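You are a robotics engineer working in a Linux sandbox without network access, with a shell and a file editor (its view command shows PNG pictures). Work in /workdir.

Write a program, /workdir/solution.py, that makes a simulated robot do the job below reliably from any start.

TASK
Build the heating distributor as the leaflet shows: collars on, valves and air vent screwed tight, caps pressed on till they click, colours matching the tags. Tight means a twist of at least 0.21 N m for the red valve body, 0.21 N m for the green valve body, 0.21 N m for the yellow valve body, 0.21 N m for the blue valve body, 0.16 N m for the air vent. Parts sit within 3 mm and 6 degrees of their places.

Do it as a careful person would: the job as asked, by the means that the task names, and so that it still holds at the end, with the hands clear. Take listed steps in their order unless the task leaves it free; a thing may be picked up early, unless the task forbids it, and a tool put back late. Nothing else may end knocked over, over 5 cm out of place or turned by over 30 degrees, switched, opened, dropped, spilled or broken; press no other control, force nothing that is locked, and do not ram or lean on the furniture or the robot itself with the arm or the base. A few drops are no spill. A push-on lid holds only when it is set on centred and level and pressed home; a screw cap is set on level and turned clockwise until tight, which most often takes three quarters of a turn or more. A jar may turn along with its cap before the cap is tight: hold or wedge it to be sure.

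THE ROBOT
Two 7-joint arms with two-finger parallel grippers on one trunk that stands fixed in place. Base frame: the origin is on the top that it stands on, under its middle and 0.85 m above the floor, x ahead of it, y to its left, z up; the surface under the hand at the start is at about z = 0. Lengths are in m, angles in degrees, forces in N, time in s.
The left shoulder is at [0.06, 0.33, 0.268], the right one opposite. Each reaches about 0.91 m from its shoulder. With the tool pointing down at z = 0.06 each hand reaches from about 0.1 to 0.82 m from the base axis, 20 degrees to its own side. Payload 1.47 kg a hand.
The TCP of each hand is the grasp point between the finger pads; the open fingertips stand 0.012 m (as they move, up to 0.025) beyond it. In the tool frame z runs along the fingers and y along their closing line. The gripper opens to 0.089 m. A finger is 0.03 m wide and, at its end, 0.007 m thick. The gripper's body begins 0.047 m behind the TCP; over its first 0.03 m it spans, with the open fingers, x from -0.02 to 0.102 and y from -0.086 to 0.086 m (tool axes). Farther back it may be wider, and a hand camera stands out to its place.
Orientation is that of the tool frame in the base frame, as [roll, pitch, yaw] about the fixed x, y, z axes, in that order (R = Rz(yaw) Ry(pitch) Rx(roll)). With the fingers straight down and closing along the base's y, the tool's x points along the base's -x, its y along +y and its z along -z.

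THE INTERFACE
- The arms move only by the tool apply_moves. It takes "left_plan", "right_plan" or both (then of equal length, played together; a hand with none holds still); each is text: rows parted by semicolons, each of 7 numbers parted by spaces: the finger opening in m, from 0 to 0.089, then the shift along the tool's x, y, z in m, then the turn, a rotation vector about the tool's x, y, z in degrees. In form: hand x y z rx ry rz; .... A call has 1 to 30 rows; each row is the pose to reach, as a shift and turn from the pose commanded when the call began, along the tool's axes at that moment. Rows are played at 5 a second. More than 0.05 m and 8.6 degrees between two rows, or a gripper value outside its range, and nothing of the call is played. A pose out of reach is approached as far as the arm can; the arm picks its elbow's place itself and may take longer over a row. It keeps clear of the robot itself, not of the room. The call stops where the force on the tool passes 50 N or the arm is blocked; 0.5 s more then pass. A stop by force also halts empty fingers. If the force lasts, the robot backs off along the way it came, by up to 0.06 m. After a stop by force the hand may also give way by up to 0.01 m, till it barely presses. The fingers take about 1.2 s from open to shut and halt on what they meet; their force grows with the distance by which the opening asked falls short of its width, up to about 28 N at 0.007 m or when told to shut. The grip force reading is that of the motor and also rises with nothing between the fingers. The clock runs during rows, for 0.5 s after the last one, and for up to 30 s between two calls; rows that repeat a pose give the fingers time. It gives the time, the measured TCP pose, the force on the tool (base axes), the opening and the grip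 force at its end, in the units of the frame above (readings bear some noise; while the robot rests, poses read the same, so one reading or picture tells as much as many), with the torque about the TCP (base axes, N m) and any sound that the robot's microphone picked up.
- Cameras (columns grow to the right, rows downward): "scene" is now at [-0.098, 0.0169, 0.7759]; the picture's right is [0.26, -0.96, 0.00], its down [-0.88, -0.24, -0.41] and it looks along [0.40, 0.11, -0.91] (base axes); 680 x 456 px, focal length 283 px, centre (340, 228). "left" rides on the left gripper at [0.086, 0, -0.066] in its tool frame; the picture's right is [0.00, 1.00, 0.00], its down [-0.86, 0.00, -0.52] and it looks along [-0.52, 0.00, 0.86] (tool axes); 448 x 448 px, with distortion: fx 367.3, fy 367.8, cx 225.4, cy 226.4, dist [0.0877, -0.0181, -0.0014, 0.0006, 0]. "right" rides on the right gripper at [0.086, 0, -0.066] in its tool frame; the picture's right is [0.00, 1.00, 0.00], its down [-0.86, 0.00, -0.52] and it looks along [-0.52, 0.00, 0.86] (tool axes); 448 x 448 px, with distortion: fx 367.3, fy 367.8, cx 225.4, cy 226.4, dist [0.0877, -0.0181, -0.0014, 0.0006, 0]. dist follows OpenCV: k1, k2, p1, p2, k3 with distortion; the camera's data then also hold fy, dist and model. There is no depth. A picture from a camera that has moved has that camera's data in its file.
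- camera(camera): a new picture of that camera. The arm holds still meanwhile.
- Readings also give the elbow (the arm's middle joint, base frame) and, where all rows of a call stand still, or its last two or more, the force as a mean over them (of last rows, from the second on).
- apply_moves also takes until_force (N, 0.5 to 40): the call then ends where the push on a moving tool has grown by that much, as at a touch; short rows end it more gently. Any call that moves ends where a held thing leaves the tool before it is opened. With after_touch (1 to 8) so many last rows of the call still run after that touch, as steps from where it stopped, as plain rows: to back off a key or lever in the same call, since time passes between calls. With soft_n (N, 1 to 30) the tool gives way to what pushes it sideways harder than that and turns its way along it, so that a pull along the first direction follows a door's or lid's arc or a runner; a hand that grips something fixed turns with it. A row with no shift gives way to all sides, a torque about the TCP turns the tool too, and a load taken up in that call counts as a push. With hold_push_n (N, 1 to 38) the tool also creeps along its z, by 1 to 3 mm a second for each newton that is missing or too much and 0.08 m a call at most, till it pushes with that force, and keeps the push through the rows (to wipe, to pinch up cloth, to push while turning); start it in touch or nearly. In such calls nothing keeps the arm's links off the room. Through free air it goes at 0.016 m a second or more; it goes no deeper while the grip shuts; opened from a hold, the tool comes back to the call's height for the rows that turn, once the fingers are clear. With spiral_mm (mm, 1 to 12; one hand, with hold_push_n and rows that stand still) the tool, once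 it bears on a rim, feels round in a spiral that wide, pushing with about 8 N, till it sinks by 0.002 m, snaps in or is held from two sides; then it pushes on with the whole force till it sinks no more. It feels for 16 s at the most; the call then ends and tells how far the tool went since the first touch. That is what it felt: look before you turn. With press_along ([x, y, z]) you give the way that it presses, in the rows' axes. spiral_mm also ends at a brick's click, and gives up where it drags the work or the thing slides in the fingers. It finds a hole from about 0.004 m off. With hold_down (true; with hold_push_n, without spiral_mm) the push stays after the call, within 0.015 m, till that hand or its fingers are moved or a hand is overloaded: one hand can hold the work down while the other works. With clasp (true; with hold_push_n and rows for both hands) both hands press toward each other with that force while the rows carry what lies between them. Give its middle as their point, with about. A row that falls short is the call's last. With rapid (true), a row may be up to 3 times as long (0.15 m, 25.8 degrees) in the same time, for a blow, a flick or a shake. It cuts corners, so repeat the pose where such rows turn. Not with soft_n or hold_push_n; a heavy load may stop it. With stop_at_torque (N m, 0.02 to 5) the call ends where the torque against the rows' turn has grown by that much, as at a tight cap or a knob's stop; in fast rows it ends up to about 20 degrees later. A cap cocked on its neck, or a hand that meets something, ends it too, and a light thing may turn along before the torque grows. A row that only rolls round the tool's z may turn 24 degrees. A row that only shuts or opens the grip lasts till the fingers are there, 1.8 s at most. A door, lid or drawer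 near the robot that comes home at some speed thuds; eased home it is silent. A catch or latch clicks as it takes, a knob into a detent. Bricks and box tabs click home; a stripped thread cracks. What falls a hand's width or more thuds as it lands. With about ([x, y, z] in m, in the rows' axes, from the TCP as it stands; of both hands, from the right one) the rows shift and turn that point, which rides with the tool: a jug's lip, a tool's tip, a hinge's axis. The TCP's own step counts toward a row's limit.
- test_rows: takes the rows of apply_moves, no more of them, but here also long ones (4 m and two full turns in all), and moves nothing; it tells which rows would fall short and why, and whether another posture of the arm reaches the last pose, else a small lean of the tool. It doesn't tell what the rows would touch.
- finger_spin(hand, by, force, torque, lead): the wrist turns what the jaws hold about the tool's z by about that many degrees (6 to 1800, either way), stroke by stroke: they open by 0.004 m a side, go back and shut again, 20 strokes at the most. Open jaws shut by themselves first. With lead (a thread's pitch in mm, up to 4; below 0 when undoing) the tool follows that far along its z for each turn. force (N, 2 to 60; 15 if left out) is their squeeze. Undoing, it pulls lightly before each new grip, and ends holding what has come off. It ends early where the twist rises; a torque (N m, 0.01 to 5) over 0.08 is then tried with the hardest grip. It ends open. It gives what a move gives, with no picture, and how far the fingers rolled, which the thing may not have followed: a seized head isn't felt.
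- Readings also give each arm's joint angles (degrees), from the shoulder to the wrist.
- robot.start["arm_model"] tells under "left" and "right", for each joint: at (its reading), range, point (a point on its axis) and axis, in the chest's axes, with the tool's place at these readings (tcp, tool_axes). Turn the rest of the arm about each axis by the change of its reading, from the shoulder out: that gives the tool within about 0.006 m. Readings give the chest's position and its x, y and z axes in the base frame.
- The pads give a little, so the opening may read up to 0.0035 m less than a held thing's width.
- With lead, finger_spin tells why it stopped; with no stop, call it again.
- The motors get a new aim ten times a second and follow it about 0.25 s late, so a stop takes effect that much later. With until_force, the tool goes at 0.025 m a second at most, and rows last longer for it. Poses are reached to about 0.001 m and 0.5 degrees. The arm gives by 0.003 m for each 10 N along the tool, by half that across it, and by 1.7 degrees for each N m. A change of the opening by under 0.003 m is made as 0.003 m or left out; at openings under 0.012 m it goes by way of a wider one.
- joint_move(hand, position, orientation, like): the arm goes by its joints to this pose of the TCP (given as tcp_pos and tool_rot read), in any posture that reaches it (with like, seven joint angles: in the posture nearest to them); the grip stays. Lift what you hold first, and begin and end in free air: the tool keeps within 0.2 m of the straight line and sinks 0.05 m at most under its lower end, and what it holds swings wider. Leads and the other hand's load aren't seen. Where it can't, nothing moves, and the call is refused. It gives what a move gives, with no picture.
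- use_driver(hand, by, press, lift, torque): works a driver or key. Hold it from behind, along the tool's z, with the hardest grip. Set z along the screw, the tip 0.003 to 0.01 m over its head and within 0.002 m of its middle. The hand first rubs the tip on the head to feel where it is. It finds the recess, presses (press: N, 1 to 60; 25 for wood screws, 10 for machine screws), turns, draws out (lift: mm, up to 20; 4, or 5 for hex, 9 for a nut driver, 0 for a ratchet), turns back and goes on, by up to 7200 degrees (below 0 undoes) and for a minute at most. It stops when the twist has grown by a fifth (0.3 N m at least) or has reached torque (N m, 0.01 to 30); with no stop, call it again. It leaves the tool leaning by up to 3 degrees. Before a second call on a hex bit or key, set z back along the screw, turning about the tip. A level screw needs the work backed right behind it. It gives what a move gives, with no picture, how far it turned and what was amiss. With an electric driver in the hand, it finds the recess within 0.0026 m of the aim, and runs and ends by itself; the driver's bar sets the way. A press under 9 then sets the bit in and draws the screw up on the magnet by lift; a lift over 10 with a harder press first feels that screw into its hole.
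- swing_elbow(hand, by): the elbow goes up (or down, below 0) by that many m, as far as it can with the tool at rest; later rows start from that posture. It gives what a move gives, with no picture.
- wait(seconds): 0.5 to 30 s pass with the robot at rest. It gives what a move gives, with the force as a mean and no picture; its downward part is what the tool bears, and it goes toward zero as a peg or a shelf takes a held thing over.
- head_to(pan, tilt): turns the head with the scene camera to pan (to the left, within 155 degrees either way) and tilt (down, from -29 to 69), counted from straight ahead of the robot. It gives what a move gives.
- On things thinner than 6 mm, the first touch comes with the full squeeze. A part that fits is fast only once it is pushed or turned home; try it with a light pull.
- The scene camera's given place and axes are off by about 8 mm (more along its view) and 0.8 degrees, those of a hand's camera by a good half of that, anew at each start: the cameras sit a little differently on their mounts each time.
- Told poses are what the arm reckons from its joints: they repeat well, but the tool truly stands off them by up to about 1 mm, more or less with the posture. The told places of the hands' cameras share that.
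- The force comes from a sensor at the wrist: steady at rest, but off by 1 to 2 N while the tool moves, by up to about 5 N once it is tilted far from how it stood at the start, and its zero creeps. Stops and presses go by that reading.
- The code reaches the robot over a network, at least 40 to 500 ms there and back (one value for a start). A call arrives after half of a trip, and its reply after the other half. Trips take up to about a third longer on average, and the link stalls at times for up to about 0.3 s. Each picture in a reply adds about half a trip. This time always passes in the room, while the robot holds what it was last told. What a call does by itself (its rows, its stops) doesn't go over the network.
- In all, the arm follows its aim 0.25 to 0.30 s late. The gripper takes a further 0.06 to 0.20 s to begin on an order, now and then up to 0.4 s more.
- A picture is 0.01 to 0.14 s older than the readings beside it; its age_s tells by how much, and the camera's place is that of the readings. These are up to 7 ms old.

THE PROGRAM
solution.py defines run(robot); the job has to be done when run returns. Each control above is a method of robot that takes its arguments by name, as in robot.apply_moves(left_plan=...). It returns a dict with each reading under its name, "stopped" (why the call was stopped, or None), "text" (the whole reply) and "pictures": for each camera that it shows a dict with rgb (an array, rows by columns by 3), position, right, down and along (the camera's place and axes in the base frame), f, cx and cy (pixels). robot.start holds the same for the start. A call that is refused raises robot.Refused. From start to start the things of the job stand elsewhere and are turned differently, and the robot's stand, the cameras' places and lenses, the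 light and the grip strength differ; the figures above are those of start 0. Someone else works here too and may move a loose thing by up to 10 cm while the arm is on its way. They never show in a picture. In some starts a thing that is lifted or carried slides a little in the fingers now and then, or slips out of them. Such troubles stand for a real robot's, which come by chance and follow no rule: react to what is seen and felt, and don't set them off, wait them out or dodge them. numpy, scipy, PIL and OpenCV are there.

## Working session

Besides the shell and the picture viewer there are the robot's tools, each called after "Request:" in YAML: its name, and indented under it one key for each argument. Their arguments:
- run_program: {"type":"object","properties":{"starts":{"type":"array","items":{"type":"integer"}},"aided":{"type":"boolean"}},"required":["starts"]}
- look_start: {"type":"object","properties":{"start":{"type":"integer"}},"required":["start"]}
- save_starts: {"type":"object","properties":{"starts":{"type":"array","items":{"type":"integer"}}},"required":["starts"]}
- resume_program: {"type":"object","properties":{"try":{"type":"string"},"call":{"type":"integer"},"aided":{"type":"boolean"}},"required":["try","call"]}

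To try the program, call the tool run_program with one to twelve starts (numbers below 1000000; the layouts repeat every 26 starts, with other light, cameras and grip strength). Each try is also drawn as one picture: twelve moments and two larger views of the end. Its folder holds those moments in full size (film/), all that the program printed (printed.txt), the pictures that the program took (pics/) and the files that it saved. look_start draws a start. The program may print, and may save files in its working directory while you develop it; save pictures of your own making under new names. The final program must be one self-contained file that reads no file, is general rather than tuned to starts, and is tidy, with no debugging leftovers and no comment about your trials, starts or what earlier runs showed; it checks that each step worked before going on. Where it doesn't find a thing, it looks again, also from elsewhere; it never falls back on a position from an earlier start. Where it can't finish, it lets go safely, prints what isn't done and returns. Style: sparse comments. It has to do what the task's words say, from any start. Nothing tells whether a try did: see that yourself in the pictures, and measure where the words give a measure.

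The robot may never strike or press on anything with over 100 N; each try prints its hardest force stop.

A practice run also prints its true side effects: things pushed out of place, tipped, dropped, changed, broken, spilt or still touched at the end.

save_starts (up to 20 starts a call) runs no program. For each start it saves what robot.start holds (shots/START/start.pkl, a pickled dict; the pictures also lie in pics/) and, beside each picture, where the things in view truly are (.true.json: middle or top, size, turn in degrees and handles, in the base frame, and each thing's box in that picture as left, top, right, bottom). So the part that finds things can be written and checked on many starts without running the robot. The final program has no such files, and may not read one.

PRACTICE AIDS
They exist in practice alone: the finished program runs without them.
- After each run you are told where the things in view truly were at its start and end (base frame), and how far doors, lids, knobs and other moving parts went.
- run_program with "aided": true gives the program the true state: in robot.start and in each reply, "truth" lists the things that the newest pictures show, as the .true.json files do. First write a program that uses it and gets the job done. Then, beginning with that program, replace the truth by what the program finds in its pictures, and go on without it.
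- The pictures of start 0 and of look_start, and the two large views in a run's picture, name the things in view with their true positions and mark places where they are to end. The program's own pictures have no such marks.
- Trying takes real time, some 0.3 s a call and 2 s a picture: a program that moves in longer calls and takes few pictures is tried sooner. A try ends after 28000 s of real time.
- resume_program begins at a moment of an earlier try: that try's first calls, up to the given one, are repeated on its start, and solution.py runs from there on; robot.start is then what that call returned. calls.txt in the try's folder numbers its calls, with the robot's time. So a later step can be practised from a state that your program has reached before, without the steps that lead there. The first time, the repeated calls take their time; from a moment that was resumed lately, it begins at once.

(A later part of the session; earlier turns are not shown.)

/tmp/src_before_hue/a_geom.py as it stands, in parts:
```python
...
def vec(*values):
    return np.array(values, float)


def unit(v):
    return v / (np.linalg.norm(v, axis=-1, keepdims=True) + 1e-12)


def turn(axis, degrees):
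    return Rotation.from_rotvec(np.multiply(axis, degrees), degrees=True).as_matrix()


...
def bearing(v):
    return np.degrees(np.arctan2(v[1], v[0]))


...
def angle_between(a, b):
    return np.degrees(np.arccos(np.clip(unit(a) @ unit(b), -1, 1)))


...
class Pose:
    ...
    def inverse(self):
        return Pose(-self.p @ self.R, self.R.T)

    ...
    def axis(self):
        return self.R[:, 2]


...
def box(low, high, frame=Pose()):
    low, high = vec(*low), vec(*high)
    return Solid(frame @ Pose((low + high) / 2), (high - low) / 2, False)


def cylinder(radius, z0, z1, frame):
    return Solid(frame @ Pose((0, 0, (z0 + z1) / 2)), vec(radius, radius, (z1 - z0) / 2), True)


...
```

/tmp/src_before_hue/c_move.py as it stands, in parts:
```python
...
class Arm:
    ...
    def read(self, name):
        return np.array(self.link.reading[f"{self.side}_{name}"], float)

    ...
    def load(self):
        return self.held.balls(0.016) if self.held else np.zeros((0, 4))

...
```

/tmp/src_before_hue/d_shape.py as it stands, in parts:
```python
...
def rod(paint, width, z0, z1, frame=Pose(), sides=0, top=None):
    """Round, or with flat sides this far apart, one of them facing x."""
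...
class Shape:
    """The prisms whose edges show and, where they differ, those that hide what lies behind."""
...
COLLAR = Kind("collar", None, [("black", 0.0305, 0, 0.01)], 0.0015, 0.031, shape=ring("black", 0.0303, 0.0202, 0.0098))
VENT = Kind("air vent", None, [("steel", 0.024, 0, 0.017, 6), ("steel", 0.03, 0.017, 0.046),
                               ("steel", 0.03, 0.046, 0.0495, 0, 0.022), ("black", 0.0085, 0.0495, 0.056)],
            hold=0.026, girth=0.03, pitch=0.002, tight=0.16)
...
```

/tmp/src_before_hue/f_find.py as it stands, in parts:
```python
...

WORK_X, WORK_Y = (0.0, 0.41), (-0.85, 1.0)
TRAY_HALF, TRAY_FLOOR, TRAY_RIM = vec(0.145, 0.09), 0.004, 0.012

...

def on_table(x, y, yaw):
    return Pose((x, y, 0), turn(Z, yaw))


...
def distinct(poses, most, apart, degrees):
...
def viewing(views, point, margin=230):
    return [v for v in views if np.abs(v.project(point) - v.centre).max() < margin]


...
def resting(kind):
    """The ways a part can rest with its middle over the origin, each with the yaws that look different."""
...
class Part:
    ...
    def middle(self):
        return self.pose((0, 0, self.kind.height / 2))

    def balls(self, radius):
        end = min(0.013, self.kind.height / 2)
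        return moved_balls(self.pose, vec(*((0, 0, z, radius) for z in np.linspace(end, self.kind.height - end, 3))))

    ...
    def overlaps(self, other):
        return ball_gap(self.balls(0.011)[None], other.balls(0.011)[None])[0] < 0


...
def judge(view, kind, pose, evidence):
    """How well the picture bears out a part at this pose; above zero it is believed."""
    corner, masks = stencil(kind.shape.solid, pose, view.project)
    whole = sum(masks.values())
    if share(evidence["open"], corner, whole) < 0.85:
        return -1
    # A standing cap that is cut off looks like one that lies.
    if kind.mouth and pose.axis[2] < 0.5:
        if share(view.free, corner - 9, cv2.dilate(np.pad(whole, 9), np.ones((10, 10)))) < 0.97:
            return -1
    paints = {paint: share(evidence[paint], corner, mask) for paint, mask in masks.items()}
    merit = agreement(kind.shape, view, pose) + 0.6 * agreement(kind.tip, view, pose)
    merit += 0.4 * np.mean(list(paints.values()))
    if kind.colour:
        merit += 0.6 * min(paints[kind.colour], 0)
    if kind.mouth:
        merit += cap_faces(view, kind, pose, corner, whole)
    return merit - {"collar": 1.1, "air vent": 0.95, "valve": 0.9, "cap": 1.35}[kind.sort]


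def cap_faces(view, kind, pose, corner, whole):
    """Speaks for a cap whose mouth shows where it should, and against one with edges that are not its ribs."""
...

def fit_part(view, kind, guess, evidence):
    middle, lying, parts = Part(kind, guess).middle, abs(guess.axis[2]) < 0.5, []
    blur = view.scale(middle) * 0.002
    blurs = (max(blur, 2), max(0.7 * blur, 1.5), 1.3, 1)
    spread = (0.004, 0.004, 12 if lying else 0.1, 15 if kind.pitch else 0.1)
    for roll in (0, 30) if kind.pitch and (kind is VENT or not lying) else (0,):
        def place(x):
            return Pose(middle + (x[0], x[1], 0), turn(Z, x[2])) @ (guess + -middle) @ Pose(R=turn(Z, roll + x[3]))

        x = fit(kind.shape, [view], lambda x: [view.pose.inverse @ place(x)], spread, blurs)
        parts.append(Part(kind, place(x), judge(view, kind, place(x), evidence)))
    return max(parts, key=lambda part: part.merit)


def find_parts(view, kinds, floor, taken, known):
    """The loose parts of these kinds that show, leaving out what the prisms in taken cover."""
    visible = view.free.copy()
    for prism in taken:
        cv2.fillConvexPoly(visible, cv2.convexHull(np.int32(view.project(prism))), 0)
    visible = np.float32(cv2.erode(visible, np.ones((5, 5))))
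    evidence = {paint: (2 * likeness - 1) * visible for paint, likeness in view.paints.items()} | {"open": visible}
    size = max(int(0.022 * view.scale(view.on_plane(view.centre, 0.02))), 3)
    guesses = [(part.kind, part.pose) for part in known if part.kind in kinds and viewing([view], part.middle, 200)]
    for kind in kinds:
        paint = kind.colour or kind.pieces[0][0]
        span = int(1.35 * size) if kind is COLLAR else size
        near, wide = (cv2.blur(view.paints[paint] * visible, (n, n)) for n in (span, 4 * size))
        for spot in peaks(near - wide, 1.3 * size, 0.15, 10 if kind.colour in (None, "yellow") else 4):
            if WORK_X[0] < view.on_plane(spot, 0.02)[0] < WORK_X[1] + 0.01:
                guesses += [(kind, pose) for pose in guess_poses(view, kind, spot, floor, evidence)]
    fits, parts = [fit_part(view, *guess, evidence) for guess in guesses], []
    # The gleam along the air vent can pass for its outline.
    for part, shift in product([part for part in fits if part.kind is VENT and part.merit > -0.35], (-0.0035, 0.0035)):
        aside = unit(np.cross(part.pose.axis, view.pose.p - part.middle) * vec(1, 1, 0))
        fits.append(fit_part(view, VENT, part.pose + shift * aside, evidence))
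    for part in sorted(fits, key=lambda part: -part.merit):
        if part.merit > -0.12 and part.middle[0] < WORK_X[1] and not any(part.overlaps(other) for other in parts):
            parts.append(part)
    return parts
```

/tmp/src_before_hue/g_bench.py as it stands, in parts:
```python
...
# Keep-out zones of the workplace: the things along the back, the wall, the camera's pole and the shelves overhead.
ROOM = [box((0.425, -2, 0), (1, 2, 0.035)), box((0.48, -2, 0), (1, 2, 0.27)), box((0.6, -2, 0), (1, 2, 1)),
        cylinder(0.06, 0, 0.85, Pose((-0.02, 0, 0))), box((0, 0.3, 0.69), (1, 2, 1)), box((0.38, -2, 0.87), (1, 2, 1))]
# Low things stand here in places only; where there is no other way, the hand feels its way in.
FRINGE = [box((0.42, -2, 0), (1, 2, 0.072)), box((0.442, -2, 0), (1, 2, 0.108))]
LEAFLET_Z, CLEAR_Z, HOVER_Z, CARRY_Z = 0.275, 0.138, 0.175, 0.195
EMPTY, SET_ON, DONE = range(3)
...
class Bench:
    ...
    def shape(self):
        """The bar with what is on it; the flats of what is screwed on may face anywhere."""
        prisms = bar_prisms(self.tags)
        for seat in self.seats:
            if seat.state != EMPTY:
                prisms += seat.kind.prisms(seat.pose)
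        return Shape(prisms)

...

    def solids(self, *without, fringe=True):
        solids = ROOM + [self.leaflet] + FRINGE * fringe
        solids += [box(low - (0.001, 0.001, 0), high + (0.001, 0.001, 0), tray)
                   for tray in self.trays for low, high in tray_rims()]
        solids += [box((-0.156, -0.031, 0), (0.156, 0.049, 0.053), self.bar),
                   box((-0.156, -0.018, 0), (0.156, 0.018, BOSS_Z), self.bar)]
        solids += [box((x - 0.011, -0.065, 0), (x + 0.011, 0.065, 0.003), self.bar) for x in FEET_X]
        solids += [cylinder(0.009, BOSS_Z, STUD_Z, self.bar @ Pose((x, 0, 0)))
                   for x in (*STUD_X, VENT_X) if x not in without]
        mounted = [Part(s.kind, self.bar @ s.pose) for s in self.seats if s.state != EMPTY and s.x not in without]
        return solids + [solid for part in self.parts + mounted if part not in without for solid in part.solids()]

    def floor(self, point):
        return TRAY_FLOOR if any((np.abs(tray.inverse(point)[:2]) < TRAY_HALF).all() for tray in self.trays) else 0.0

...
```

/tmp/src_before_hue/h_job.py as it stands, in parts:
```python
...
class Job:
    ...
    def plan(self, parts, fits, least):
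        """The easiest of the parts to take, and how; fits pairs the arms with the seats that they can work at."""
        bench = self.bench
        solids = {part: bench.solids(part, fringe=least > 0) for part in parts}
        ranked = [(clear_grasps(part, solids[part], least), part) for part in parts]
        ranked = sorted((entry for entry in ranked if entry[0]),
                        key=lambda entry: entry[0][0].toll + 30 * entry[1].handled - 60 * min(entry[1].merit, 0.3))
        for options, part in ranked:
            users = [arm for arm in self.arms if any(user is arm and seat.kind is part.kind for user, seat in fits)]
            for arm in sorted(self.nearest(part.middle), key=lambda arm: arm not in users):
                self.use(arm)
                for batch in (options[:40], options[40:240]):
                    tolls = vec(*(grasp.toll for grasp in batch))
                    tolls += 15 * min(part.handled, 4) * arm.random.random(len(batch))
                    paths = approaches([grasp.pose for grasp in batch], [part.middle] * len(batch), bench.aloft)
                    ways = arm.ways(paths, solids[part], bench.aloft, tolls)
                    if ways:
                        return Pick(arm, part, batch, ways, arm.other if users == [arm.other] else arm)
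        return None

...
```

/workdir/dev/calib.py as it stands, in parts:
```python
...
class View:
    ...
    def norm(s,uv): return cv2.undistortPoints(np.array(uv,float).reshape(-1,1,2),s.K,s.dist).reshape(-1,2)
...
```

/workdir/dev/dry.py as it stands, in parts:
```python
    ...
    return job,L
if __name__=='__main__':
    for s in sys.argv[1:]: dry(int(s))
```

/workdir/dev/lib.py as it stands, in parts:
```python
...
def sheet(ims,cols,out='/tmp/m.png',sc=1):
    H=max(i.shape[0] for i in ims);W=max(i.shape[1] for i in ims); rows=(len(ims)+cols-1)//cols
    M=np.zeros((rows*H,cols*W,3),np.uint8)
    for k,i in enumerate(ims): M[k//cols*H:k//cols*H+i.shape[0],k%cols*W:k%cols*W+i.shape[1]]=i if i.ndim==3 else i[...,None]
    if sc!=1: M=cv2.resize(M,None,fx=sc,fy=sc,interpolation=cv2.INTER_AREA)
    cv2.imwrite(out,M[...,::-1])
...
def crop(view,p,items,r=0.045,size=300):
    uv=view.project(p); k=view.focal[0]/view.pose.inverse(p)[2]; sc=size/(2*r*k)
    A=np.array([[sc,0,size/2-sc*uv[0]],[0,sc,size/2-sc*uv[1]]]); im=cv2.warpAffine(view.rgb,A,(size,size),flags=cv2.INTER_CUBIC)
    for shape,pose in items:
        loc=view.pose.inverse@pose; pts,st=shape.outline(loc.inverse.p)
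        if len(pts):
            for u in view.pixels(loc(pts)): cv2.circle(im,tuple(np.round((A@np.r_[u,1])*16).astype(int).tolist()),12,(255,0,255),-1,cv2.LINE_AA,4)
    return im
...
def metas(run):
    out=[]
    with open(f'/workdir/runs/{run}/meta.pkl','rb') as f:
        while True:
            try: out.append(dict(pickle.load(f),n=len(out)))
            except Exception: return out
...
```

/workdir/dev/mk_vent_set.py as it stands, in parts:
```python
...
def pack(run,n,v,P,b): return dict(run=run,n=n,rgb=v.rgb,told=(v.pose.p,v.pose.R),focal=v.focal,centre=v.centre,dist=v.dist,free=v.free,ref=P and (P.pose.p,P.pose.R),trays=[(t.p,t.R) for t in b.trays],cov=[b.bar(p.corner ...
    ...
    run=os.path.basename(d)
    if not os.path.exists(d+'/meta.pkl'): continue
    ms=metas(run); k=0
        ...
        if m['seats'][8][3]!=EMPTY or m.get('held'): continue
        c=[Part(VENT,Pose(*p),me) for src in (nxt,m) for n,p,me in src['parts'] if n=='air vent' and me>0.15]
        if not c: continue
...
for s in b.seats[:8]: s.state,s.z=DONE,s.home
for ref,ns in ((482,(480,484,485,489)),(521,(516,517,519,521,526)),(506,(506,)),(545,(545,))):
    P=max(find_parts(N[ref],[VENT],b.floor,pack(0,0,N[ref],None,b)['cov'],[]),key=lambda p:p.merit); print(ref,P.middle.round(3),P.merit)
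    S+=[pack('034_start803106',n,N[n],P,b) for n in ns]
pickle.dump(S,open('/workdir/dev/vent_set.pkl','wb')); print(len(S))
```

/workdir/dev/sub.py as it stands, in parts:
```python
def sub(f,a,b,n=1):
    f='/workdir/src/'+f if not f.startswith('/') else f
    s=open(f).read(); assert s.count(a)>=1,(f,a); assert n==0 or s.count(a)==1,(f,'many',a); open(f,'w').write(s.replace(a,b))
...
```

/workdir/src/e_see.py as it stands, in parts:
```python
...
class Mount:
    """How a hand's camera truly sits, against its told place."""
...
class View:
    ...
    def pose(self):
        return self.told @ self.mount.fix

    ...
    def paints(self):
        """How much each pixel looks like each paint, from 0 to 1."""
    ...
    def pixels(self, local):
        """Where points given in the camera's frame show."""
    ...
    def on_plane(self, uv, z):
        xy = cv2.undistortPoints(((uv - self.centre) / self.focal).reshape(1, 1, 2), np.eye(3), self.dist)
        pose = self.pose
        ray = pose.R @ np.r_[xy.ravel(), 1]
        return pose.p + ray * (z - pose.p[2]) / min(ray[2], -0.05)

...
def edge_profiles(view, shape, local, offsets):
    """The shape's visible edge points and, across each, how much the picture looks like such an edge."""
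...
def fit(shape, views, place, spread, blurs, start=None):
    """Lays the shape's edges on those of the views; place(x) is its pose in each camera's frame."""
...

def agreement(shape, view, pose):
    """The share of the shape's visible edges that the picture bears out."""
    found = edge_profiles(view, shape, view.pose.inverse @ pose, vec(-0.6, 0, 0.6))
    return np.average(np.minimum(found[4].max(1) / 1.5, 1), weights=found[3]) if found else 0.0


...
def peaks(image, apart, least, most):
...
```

```bash
cd /workdir; export OMP_NUM_THREADS=1 OPENBLAS_NUM_THREADS=1
python3 - <<'EOF'
exec(open('/workdir/dev/final_views.py').read())
run='030_start29'
for m in metas(run):
    if m['seats'] and m['seats'][8][3]==EMPTY and m['seats'][7][3]==DONE: print(m['n'],m['call'],m['cam'],m['who'],m['opening'],m['held'] and m['held'][0],[(n,round(me,2)) for n,p,me in m['parts'] if 'vent' in n], len(m['seats']))
EOF
grep -n "vent" runs/030_start29/log.txt | cut -c1-200 | head -20
```

```text
42 317 left take 0.0403 None [('air vent', np.float64(0.62))] 13
43 331 left take 0.0464 None [('air vent', np.float64(0.62))] 13
44 347 left take 0.0413 None [('air vent', np.float64(0.62))] 13
45 355 left mount 0.0269 green valve [('air vent', np.float64(0.62))] 13
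46 363 left mount 0.0262 green valve [('air vent', np.float64(0.62))] 13
47 394 left verify 0.0406 None [('air vent', np.float64(0.62))] 13
48 399 right take 0.089 None [('air vent', np.float64(0.62))] 13
49 412 right take 0.0435 None [('air vent', 0.3)] 13
50 430 right take 0.0429 None [('air vent', 0.3)] 13
51 439 right mount 0.0301 air vent [] 13
5:parts [('air vent', [0.294, -0.372, 0.019], 0.62), ('yellow valve', [0.334, 0.299, 0.028], 0.55), ('collar', [0.208, 0.511, 0.009], 0.5), ('green valve', [0.347, 0.462, 0.018], 0.49), ('blue valve',
148:   hover air vent [(0.35, [0.2, -1.5, -0.0])]
149:   grasp r r air vent [ 0.2943 -0.3732  0.019 ] [ 0.99 -0.13  0.  ] toll 110 room 7.0 open 0.044 tilt 0 False
154:   hover air vent [(0.32, [-2.8, -3.8, 0.0])]
155:   grasp r r air vent [ 0.2676 -0.1061  0.015 ] [ 0.89 -0.46  0.  ] toll 21 room 3.4 open 0.044 tilt 29 True
160:   hover air vent [(0.61, [0.2, 0.6, 1.1])]
161:   grasp r r air vent [ 0.2956 -0.3767  0.032 ] [0. 0. 1.] toll 0 room 7.0 open 0.044 tilt 0 False
163:   held air vent [(0.6, [-1.0, 0.4, -0.1, -0.5, -2.3]), (0.64, [-0.0, 0.5, -1.2, -2.3, -1.7])] 
165:   set_on air vent x 0.131 aim [0. 0.] at [ 0.  -0.2 71.6] touched True stud [0.3908 0.0597 0.    ]
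176:   inspect air vent edge 0.65 paint 0.0 dz 1.1
```

```bash
cd /workdir; export OMP_NUM_THREADS=1 OPENBLAS_NUM_THREADS=1
sed -i -e 's/for src in (nxt,m) for/for src in (m,) for/' -e "s/    if not os.path.exists(d+'\/meta.pkl'): continue/    if not os.path.exists(d+'\/meta.pkl') or run=='022_start64': continue/" dev/mk_vent_set.py
python3 - <<'EOF'
s=open('/workdir/dev/mk_vent_set.py').read()
s=s.replace("""for ref,ns in ((482,(480,484,485,489)),(521,(516,517,519,521,526)),(506,(506,)),(545,(545,))):
    P=max(find_parts(N[ref],[VENT],b.floor,pack(0,0,N[ref],None,b)['cov'],[]),key=lambda p:p.merit); print(ref,P.middle.round(3),P.merit)
""","""for ref,ns in ((482,(480,484,485,489)),(0,(516,517,519,521,526)),(506,(506,)),(545,(545,))):
    if ref: P=max(find_parts(N[ref],[VENT],b.floor,pack(0,0,N[ref],None,b)['cov'],[]),key=lambda p:p.merit)
    else:
        v=N[526]; e={p:(2*l-1) for p,l in v.paints.items()}|{'open':np.float32(v.free)}; mid=v.on_plane(vec(222,155),0.015); d=v.on_plane(vec(222,118),0.015)-mid
        P=fit_part(v,VENT,Pose(mid*vec(1,1,0),turn(Z,bearing(d)))@resting(VENT)[1][0],e)
    print(ref,P.middle.round(3),P.merit)
""")
open('/workdir/dev/mk_vent_set.py','w').write(s)
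EOF
timeout 560 python3 dev/mk_vent_set.py
cat > dev/t_vent.py <<'EOF'
exec(open('/workdir/dev/final_views.py').read())
def unpack(e):
    v=View(dict(rgb=e['rgb'],position=e['told'][0],right=e['told'][1][:,0],down=e['told'][1][:,1],along=e['told'][1][:,2],f=e['focal'][0],fy=e['focal'][1],cx=e['centre'][0],cy=e['centre'][1],dist=e['dist']),Mount()); v.free=e['free']
    b=Bench(); b.trays=[Pose(*t) for t in e['trays']]; return v,b,Part(VENT,Pose(*e['ref']),0.3)
if __name__=='__main__':
    S=pickle.load(open('/workdir/dev/vent_set.pkl','rb')); ims=[]; R=[]; t0=time.time()
    for e in S:
        v,b,P=unpack(e)
        near=lambda L:[p for p in L if p.overlaps(P)]
        fresh=find_parts(v,[VENT],b.floor,e['cov'],[]); known=near(find_parts(v,[VENT],b.floor,e['cov'],[P])); f=near(fresh)
        mk=known[0].merit if known else -1
        same=bool(f and known and np.linalg.norm(f[0].middle-known[0].middle)<0.002 and angle_between(f[0].pose.axis,known[0].pose.axis)<10)
        R.append((mk,f[0].merit if same else -1,max([p.merit for p in fresh if not p.overlaps(P)],default=-1)))
        if mk<0.1 or not same:
            print(e['run'],e['n'],'known',round(mk,2),known and (1e3*(known[0].middle-P.middle)).round(1),'fresh',f and (round(f[0].merit,2),(1e3*(f[0].middle-P.middle)).round(1)))
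            im=crop(v,P.middle,[(VENT.shape,p.pose) for p in (f or known)[:1]],0.05,220); cv2.putText(im,f"{e['run'][4:]} {e['n']}",(2,12),0,0.4,(255,255,0)); ims.append(im)
    R=np.array(R); print(len(R),'known pct',np.percentile(R[:,0],(0,5,10,25,50)).round(2),'fresh found',(R[:,1]>0).mean().round(3),'false pct',np.percentile(R[:,2],(50,90,97,100)).round(2),'s/pic',round((time.time()-t0)/len(R)/2,2))
    if ims: sheet(ims[:48],8)
EOF
timeout 400 python3 dev/t_vent.py
```

```text
020_start28 0; 020_start38 0; 020_start39 3; 022_start26 3; 022_start46 3; 022_start54 3; 027_start26 0; 028_start27 8; 028_start31 3; 028_start33 4; 028_start40 3; 028_start42 3; 028_start51 3; 029_start26 0; 030_start29 3; 030_start30 3; 030_start32 2; 030_start34 3; 030_start35 3; 030_start36 2; 030_start37 4; 030_start41 2; 031_start37 0; 032_start43 2; 032_start44 3; 032_start45 2; 032_start47 3; 032_start48 1; 032_start49 3; 032_start50 5; 032_start90 1; 033_start48 4; 482 [ 0.215 -0.209  0.019] 0.48988710801143287
0 [ 0.219 -0.013  0.015] 0.2636438334100424
506 [ 0.219 -0.084  0.015] 0.2888010113706627
545 [ 0.195 -0.11   0.028] 0.43603194203984796
93
022_start54 30 known 0.02 [-1.1 -1.9  0. ] fresh []
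022_start54 48 known 0.4 [ 0.3 -1.5  0. ] fresh (np.float64(0.23), array([-2. ,  1.3, -0. ]))
022_start54 49 known 0.28 [ 0.8 -0.7 -0. ] fresh []
028_start27 42 known 0.02 [ -4.1 -23.2   0.3] fresh (np.float64(0.02), array([ -4.1, -23.2,   0.3]))
028_start27 46 known -1 [] fresh []
028_start27 47 known -1 [] fresh []
028_start27 50 known 0.47 [-0.9  0.5  0. ] fresh (np.float64(0.46), array([-1.7,  0.8,  2.2]))
028_start33 45 known 0.47 [ 0.5 -1.   0. ] fresh []
028_start51 45 known 0.15 [0.7 4.9 0. ] fresh []
030_start30 43 known 0.32 [-0.5 -1.1  0. ] fresh []
030_start32 23 known -1 [] fresh []
030_start37 20 known 0.16 [-1.1 -0.   0. ] fresh []
030_start41 43 known 0.37 [-0.2 -0.6  0. ] fresh []
032_start44 49 known -0.02 [ 2.2 -2.1  0. ] fresh (np.float64(-0.08), array([ 1.9, -1.8,  0. ]))
032_start49 46 known 0.15 [-0.9 -0.1  0. ] fresh []
032_start49 47 known 0.59 [-0.4 -0.6  0. ] fresh []
032_start50 62 known 0.17 [-0.5 -0.1  0. ] fresh []
034_start803106 484 known 0.1 [-3.2  3.1  0. ] fresh (np.float64(0.1), array([-3.2,  3.1,  0. ]))
034_start803106 485 known 0.09 [-3.5  3.3 -0. ] fresh (np.float64(0.09), array([-3.5,  3.3, -0. ]))
034_start803106 489 known 0.18 [-0.8  0.3  0. ] fresh (np.float64(-0.12), array([ 0.9, 21.5, -0. ]))
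034_start803106 516 known 0.23 [-0.1  0.6  0. ] fresh []
034_start803106 517 known 0.21 [-0.1  0.6  0. ] fresh []
034_start803106 519 known 0.52 [0.1 0.3 0. ] fresh []
034_start803106 521 known 0.26 [0.  0.1 0. ] fresh []
034_start803106 526 known 0.27 [0. 0. 0.] fresh []
93 known pct [-1.    0.02  0.14  0.25  0.39] fresh found 0.763 false pct [-1.   -0.09  0.    0.51] s/pic 0.93
```

View /tmp/m.png

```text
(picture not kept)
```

```bash
cd /workdir; export OMP_NUM_THREADS=1 OPENBLAS_NUM_THREADS=1
cat > /tmp/t8.py <<'EOF'
__name__='x'
exec(open('/workdir/dev/t_vent.py').read())
S=pickle.load(open('/workdir/dev/vent_set.pkl','rb')); A=[]
for e in S:
    v,b,P=unpack(e)
    if unit(P.pose.p-v.pose.p)@P.pose.axis<0.25: continue
    ev={p:(2*l-1) for p,l in v.paints.items()}|{'open':np.float32(v.free)}
    p=fit_part(v,VENT,P.pose,ev)
    if p.merit<0.2: continue
    row=[]
    for w in np.arange(0.010,0.0161,0.001):
        sh=Shape([rod('black',w,-0.0001,0)],VENT.shape.solid)
        x=fit(sh,[v],lambda x:[v.pose.inverse@(p.pose+(x[0],x[1],0))],(0.001,0.001),(1.5,1,1)); row.append(agreement(sh,v,p.pose+(x[0],x[1],0)))
    A.append(row)
print(len(A),np.mean(A,0).round(2))
EOF
python3 /tmp/t8.py; grep -n "pieces" src/*.py | cut -c1-170
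```

```text
3 [0.65 0.72 0.76 0.79 0.78 0.76 0.71]
src/c_move.py:182:                pieces = int(np.ceil((np.abs((q - here) * self.WEIGHTS).max() - 0.5) / 60))
src/c_move.py:183:                stops += list(np.linspace(here, q, pieces + 1)[1:])
src/d_shape.py:59:        # A seam where two pieces run into each other doesn't show.
src/d_shape.py:75:    pieces = []
src/d_shape.py:79:        pieces.append(Prism(paint, 1.02 * foot, 1.02 * foot + height * Z))
src/d_shape.py:80:    return Shape([rod(paint, width, 0, height), inner], pieces)
src/d_shape.py:110:    def __init__(self, sort, colour, pieces, hold, girth, pitch=0, tight=0, shape=None, mouth=0):
src/d_shape.py:111:        self.sort, self.colour, self.pieces = sort, colour, pieces
src/d_shape.py:114:        self.height, self.width = max(piece[3] for piece in pieces), max(piece[1] for piece in pieces)
src/d_shape.py:121:        return [rod(paint, width, z0, z1, frame, *more) for paint, width, z0, z1, *more in self.pieces]
src/f_find.py:161:                for _, width, z0, z1, *more in self.kind.pieces]
src/f_find.py:258:        paint = kind.colour or kind.pieces[0][0]
src/g_bench.py:195:    shoulder = max(z1 for _, width, _, z1, *taper in kind.pieces if width >= kind.girth and not taper)
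```

```bash
cd /workdir; export OMP_NUM_THREADS=1 OPENBLAS_NUM_THREADS=1
python3 - <<'EOF'
exec(open('/workdir/dev/sub.py').read())
sub('d_shape.py','''[("steel", 0.024, 0, 0.017, 6), ("steel", 0.03, 0.017, 0.046),
''','''[("steel", 0.024, 0, 0.017, 6), ("black", 0.0128, -0.0001, 0), ("steel", 0.03, 0.017, 0.046),
''')
sub('e_see.py','''def agreement(shape, view, pose):
    """The share of the shape's visible edges that the picture bears out."""
    found = edge_profiles(view, shape, view.pose.inverse @ pose, vec(-0.6, 0, 0.6))
''','''def agreement(shape, view, pose, slack=0.6):
    """The share of the shape's visible edges that the picture bears out, to within so many pixels."""
    found = edge_profiles(view, shape, view.pose.inverse @ pose, np.linspace(-slack, slack, 2 * int(slack) + 3))
''')
sub('f_find.py','''def fit_part(view, kind, guess, evidence):
''','''def guess_vent(view, floor, visible, size):
    """Rough poses for the air vent from its black tip or bore, as its steel can be as grey as the ground."""
    grey = np.log(cv2.GaussianBlur(np.float32(view.rgb).mean(2), (0, 0), 1) + 8)
    pits = cv2.morphologyEx(grey, cv2.MORPH_BLACKHAT, np.ones((2 * size // 3,) * 2))
    (standing, _), (lying, _) = resting(VENT)
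    ways = [(standing, VENT.height)]
    ways += product([on_table(0, 0, yaw) @ lying for yaw in range(0, 360, 8)], (0, VENT.height - 0.003))
    guesses = []
    for spot in peaks(cv2.GaussianBlur(pits * visible, (0, 0), size / 12), size / 2, 0.15, 6):
        level = floor(view.on_plane(spot, 0.02))
        for way, end in ways:
            pose = way + (view.on_plane(spot, way(end * Z)[2] + level) - way(end * Z))
            if within_reach(pose.p):
                guesses.append((agreement(VENT.shape, view, pose, size / 12), pose))
    return distinct([pose for _, pose in sorted(guesses, key=lambda guess: -guess[0])], 4, 0.01, 25)


def fit_part(view, kind, guess, evidence):
''')
sub('f_find.py','''    # The gleam along''','''    elsewhere = [part for part in known if not viewing([view], part.middle, 200)]
    if VENT in kinds and not any(part.kind is VENT and part.merit > 0.3 for part in fits + elsewhere):
        fits += [fit_part(view, VENT, pose, evidence) for pose in guess_vent(view, floor, visible, size)]
    # The gleam along''')
sub('f_find.py','''            if WORK_X[0] < view.on_plane(spot, 0.02)[0] < WORK_X[1] + 0.01:''','''            if within_reach(view.on_plane(spot, 0.02)):''')
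sub('f_find.py','''def on_table(x, y, yaw):''','''def within_reach(point):
    return WORK_X[0] < point[0] < WORK_X[1] + 0.01


def on_table(x, y, yaw):''')
EOF
timeout 550 python3 dev/t_vent.py
```

```text
022_start54 30 known 0.1 [-1.1 -1.4 -0. ] fresh (np.float64(0.1), array([-1.1, -1.4, -0. ]))
022_start54 49 known 0.28 [ 0.8 -0.7 -0. ] fresh []
028_start27 46 known -1 [] fresh []
028_start27 47 known -1 [] fresh []
028_start27 50 known 0.47 [-0.9  0.5  0. ] fresh (np.float64(0.46), array([-1.7,  0.8,  2.2]))
030_start37 20 known 0.16 [-1.1 -0.   0. ] fresh []
034_start803106 521 known 0.26 [0.  0.1 0. ] fresh []
93 known pct [-1.    0.14  0.21  0.27  0.39] fresh found 0.935 false pct [-1.   -0.09 -0.02  0.51] s/pic 1.27
```

View /tmp/m.png

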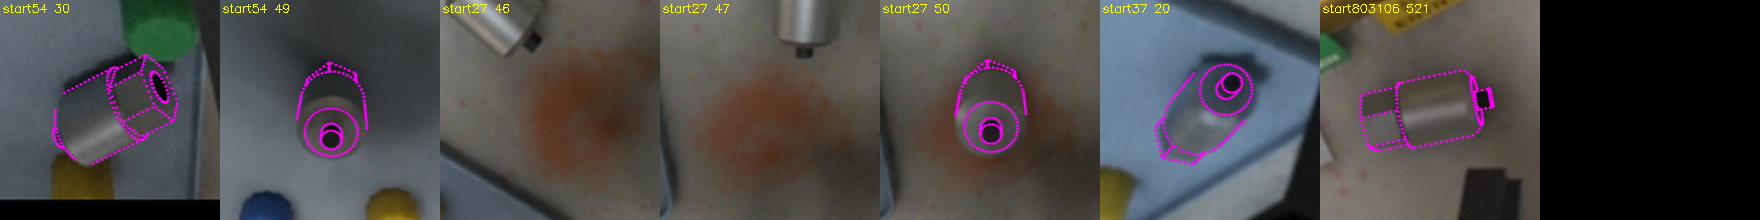

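```bash
cd /workdir; export OMP_NUM_THREADS=1 OPENBLAS_NUM_THREADS=1
python3 - <<'EOF'
exec(open('/workdir/dev/sub.py').read())
sub('f_find.py','''WORK_X, WORK_Y = (0.0, 0.41), (-0.85, 1.0)
''','''WORK_X, WORK_Y, FARTHEST_X = (0.0, 0.41), (-0.85, 1.0), 0.47
''')
sub('f_find.py','''    return WORK_X[0] < point[0] < WORK_X[1] + 0.01
''','''    return WORK_X[0] < point[0] < FARTHEST_X
''')
sub('f_find.py','''        if part.merit > -0.12 and part.middle[0] < WORK_X[1] and not any(part.overlaps(other) for other in parts):
''','''        if part.merit > -0.12 and within_reach(part.middle) and not any(part.overlaps(other) for other in parts):
''')
sub('f_find.py','''        merit += cap_faces(view, kind, pose, corner, whole)
''','''        merit += cap_faces(view, kind, pose, corner, whole)
    # Knobs and shadows along the back can pass for parts.
    merit -= 0.22 * (Part(kind, pose).middle[0] > WORK_X[1])
''')
sub('f_find.py','''    return distinct([pose for _, pose in sorted(guesses, key=lambda guess: -guess[0])], 4, 0.01, 25)
''','''    poses = [pose for _, pose in sorted(guesses, key=lambda guess: -guess[0])]
    upright = [pose for pose in poses if pose.axis[2] > 0.5]
    return upright[:2] + distinct([pose for pose in poses if pose not in upright], 4, 0.01, 25)
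''')
sub('g_bench.py','''ROOM = [box((0.425, -2, 0), (1, 2, 0.035)), box((0.48, -2, 0), (1, 2, 0.27)), box((0.6, -2, 0), (1, 2, 1)),
        cylinder(0.06, 0, 0.85, Pose((-0.02, 0, 0))), box((0, 0.3, 0.69), (1, 2, 1)), box((0.38, -2, 0.87), (1, 2, 1))]
# Low things stand here in places only; where there is no other way, the hand feels its way in.
FRINGE = [box((0.42, -2, 0), (1, 2, 0.072)), box((0.442, -2, 0), (1, 2, 0.108))]
''','''ROOM = [box((0.48, -2, 0), (1, 2, 0.27)), box((0.6, -2, 0), (1, 2, 1)), cylinder(0.06, 0, 0.85, Pose((-0.02, 0, 0))),
        box((0, 0.3, 0.69), (1, 2, 1)), box((0.38, -2, 0.87), (1, 2, 1))]
# Low things stand before these in places only: from which x on, and how high.
FRINGE = ((0.425, 0.035), (0.42, 0.072), (0.442, 0.108))
''')
sub('g_bench.py','''    def solids(self, *without, fringe=True):
        solids = ROOM + [self.leaflet] + FRINGE * fringe
''','''    def solids(self, *without, fringe=FRINGE):
        solids = ROOM + [self.leaflet] + [box((x, -2, 0), (1, 2, z)) for x, z in fringe]
''')
sub('g_bench.py','''    def floor(self, point):
''','''    def around(self, part, least):
        """What to keep clear of at a loose part. The fringe begins behind it; if need be, the hand feels its way in."""
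        behind = part.balls(0)[:, 0].max() + part.kind.width / 2
        fringe, play = (FRINGE, 0.004) if least > 0 else (FRINGE[:1], 0.02)
        return self.solids(part, fringe=[(max(x, behind + play), z) for x, z in fringe])

    def floor(self, point):
''')
sub('h_job.py','bench.solids(part, fringe=least > 0)','bench.around(part, least)',0)
EOF
grep -n "ROOM\|FRINGE\|fringe" src/*.py dev/*.py | cut -c1-160; cat dev/t_cover.py
```

```text
src/g_bench.py:4:ROOM = [box((0.48, -2, 0), (1, 2, 0.27)), box((0.6, -2, 0), (1, 2, 1)), cylinder(0.06, 0, 0.85, Pose((-0.02, 0, 0))),
src/g_bench.py:7:FRINGE = ((0.425, 0.035), (0.42, 0.072), (0.442, 0.108))
src/g_bench.py:70:            return ROOM + [box((0.14, -2, 0), (1, 2, LEAFLET_Z))]
src/g_bench.py:71:        return ROOM + [self.leaflet, box((0, -2, 0), (1, 2, CLEAR_Z))]
src/g_bench.py:73:    def solids(self, *without, fringe=FRINGE):
src/g_bench.py:74:        solids = ROOM + [self.leaflet] + [box((x, -2, 0), (1, 2, z)) for x, z in fringe]
src/g_bench.py:86:        """What to keep clear of at a loose part. The fringe begins behind it; if need be, the hand feels its way in."""
src/g_bench.py:88:        fringe, play = (FRINGE, 0.004) if least > 0 else (FRINGE[:1], 0.02)
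src/g_bench.py:89:        return self.solids(part, fringe=[(max(x, behind + play), z) for x, z in fringe])
src/h_job.py:140:        return np.sort(arm.strain(paths, ROOM))[1] if arm.mount.measured else np.inf
dev/t_cover.py:24:            bad+=1; print(s,kind.name,c.round(3),'axis',round(yaw),'in tray',trays[tray].inverse(c)[:2].round(3),'clear',len(clear_grasps(part
"""t_cover.py N seed: can the planner take a lone part lying anywhere in a tray?"""
exec(open('/workdir/dev/fake.py').read())
LOG=open('/dev/null','w')
runs={}
for d in sorted(glob.glob('/workdir/runs/0[23]*_start*/meta.pkl')):
    run=d.split('/')[-2]; ms=metas(run)
    if ms and ms[-1]['trays'] and ms[-1]['seats'] and ms[0]['call']<10: runs[int(run.split('start')[1])%26]=run
rng=np.random.default_rng(int(sys.argv[2])); bad=0; n=0; leaned=0
for s,run in sorted(runs.items()):
    job,r,m=job_at(run,10**6); b=job.bench; job.busy=set(job.arms)
    for a in job.arms: job.park(a)
    trays=sorted(b.trays,key=lambda t:t.p[1])
    for i in range(int(sys.argv[1])):
        kind,lying,tray=[(VENT,True,0),(VALVES['red'],True,1),(CAPS['red'],False,0),(COLLAR,False,1),(VENT,True,0),(VALVES['red'],True,1)][i%6]
        while True:
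            c=trays[tray](vec(*(rng.uniform(-1,1,2)*TRAY_HALF),0)); c[2]=TRAY_FLOOR+(kind.width if lying else kind.height)/2; yaw=rng.uniform(0,360)
            part=Part(kind,Pose(c,turn(Z,yaw)@turn(Y,90 if lying else 0))@Pose((0,0,-kind.height/2)),0.5)
            ends=trays[tray].inverse(part.pose(np.outer((0,kind.height),Z)))
            if (np.abs(ends[:,:2])<TRAY_HALF-(0.019 if not lying else 0.008)).all() and (np.abs(trays[tray].inverse(c)[:2])<TRAY_HALF-0.022).all(): break
        b.parts=[part]; fits={(a,x) for a in job.arms for x in b.seats}
        plan=job.plan([part],fits,0.0015) or job.plan([part],fits,-0.001); n+=1
        if plan: leaned+=abs(plan.grasps[plan.ways[0].index].pose.R[2,1])>0.1
        if not plan:
            bad+=1; print(s,kind.name,c.round(3),'axis',round(yaw),'in tray',trays[tray].inverse(c)[:2].round(3),'clear',len(clear_grasps(part,b.solids(part,fringe=False),-0.001)),flush=True)
print(len(runs),'layouts',bad,'of',n,'leaned',leaned,TRAY_HALF)
```

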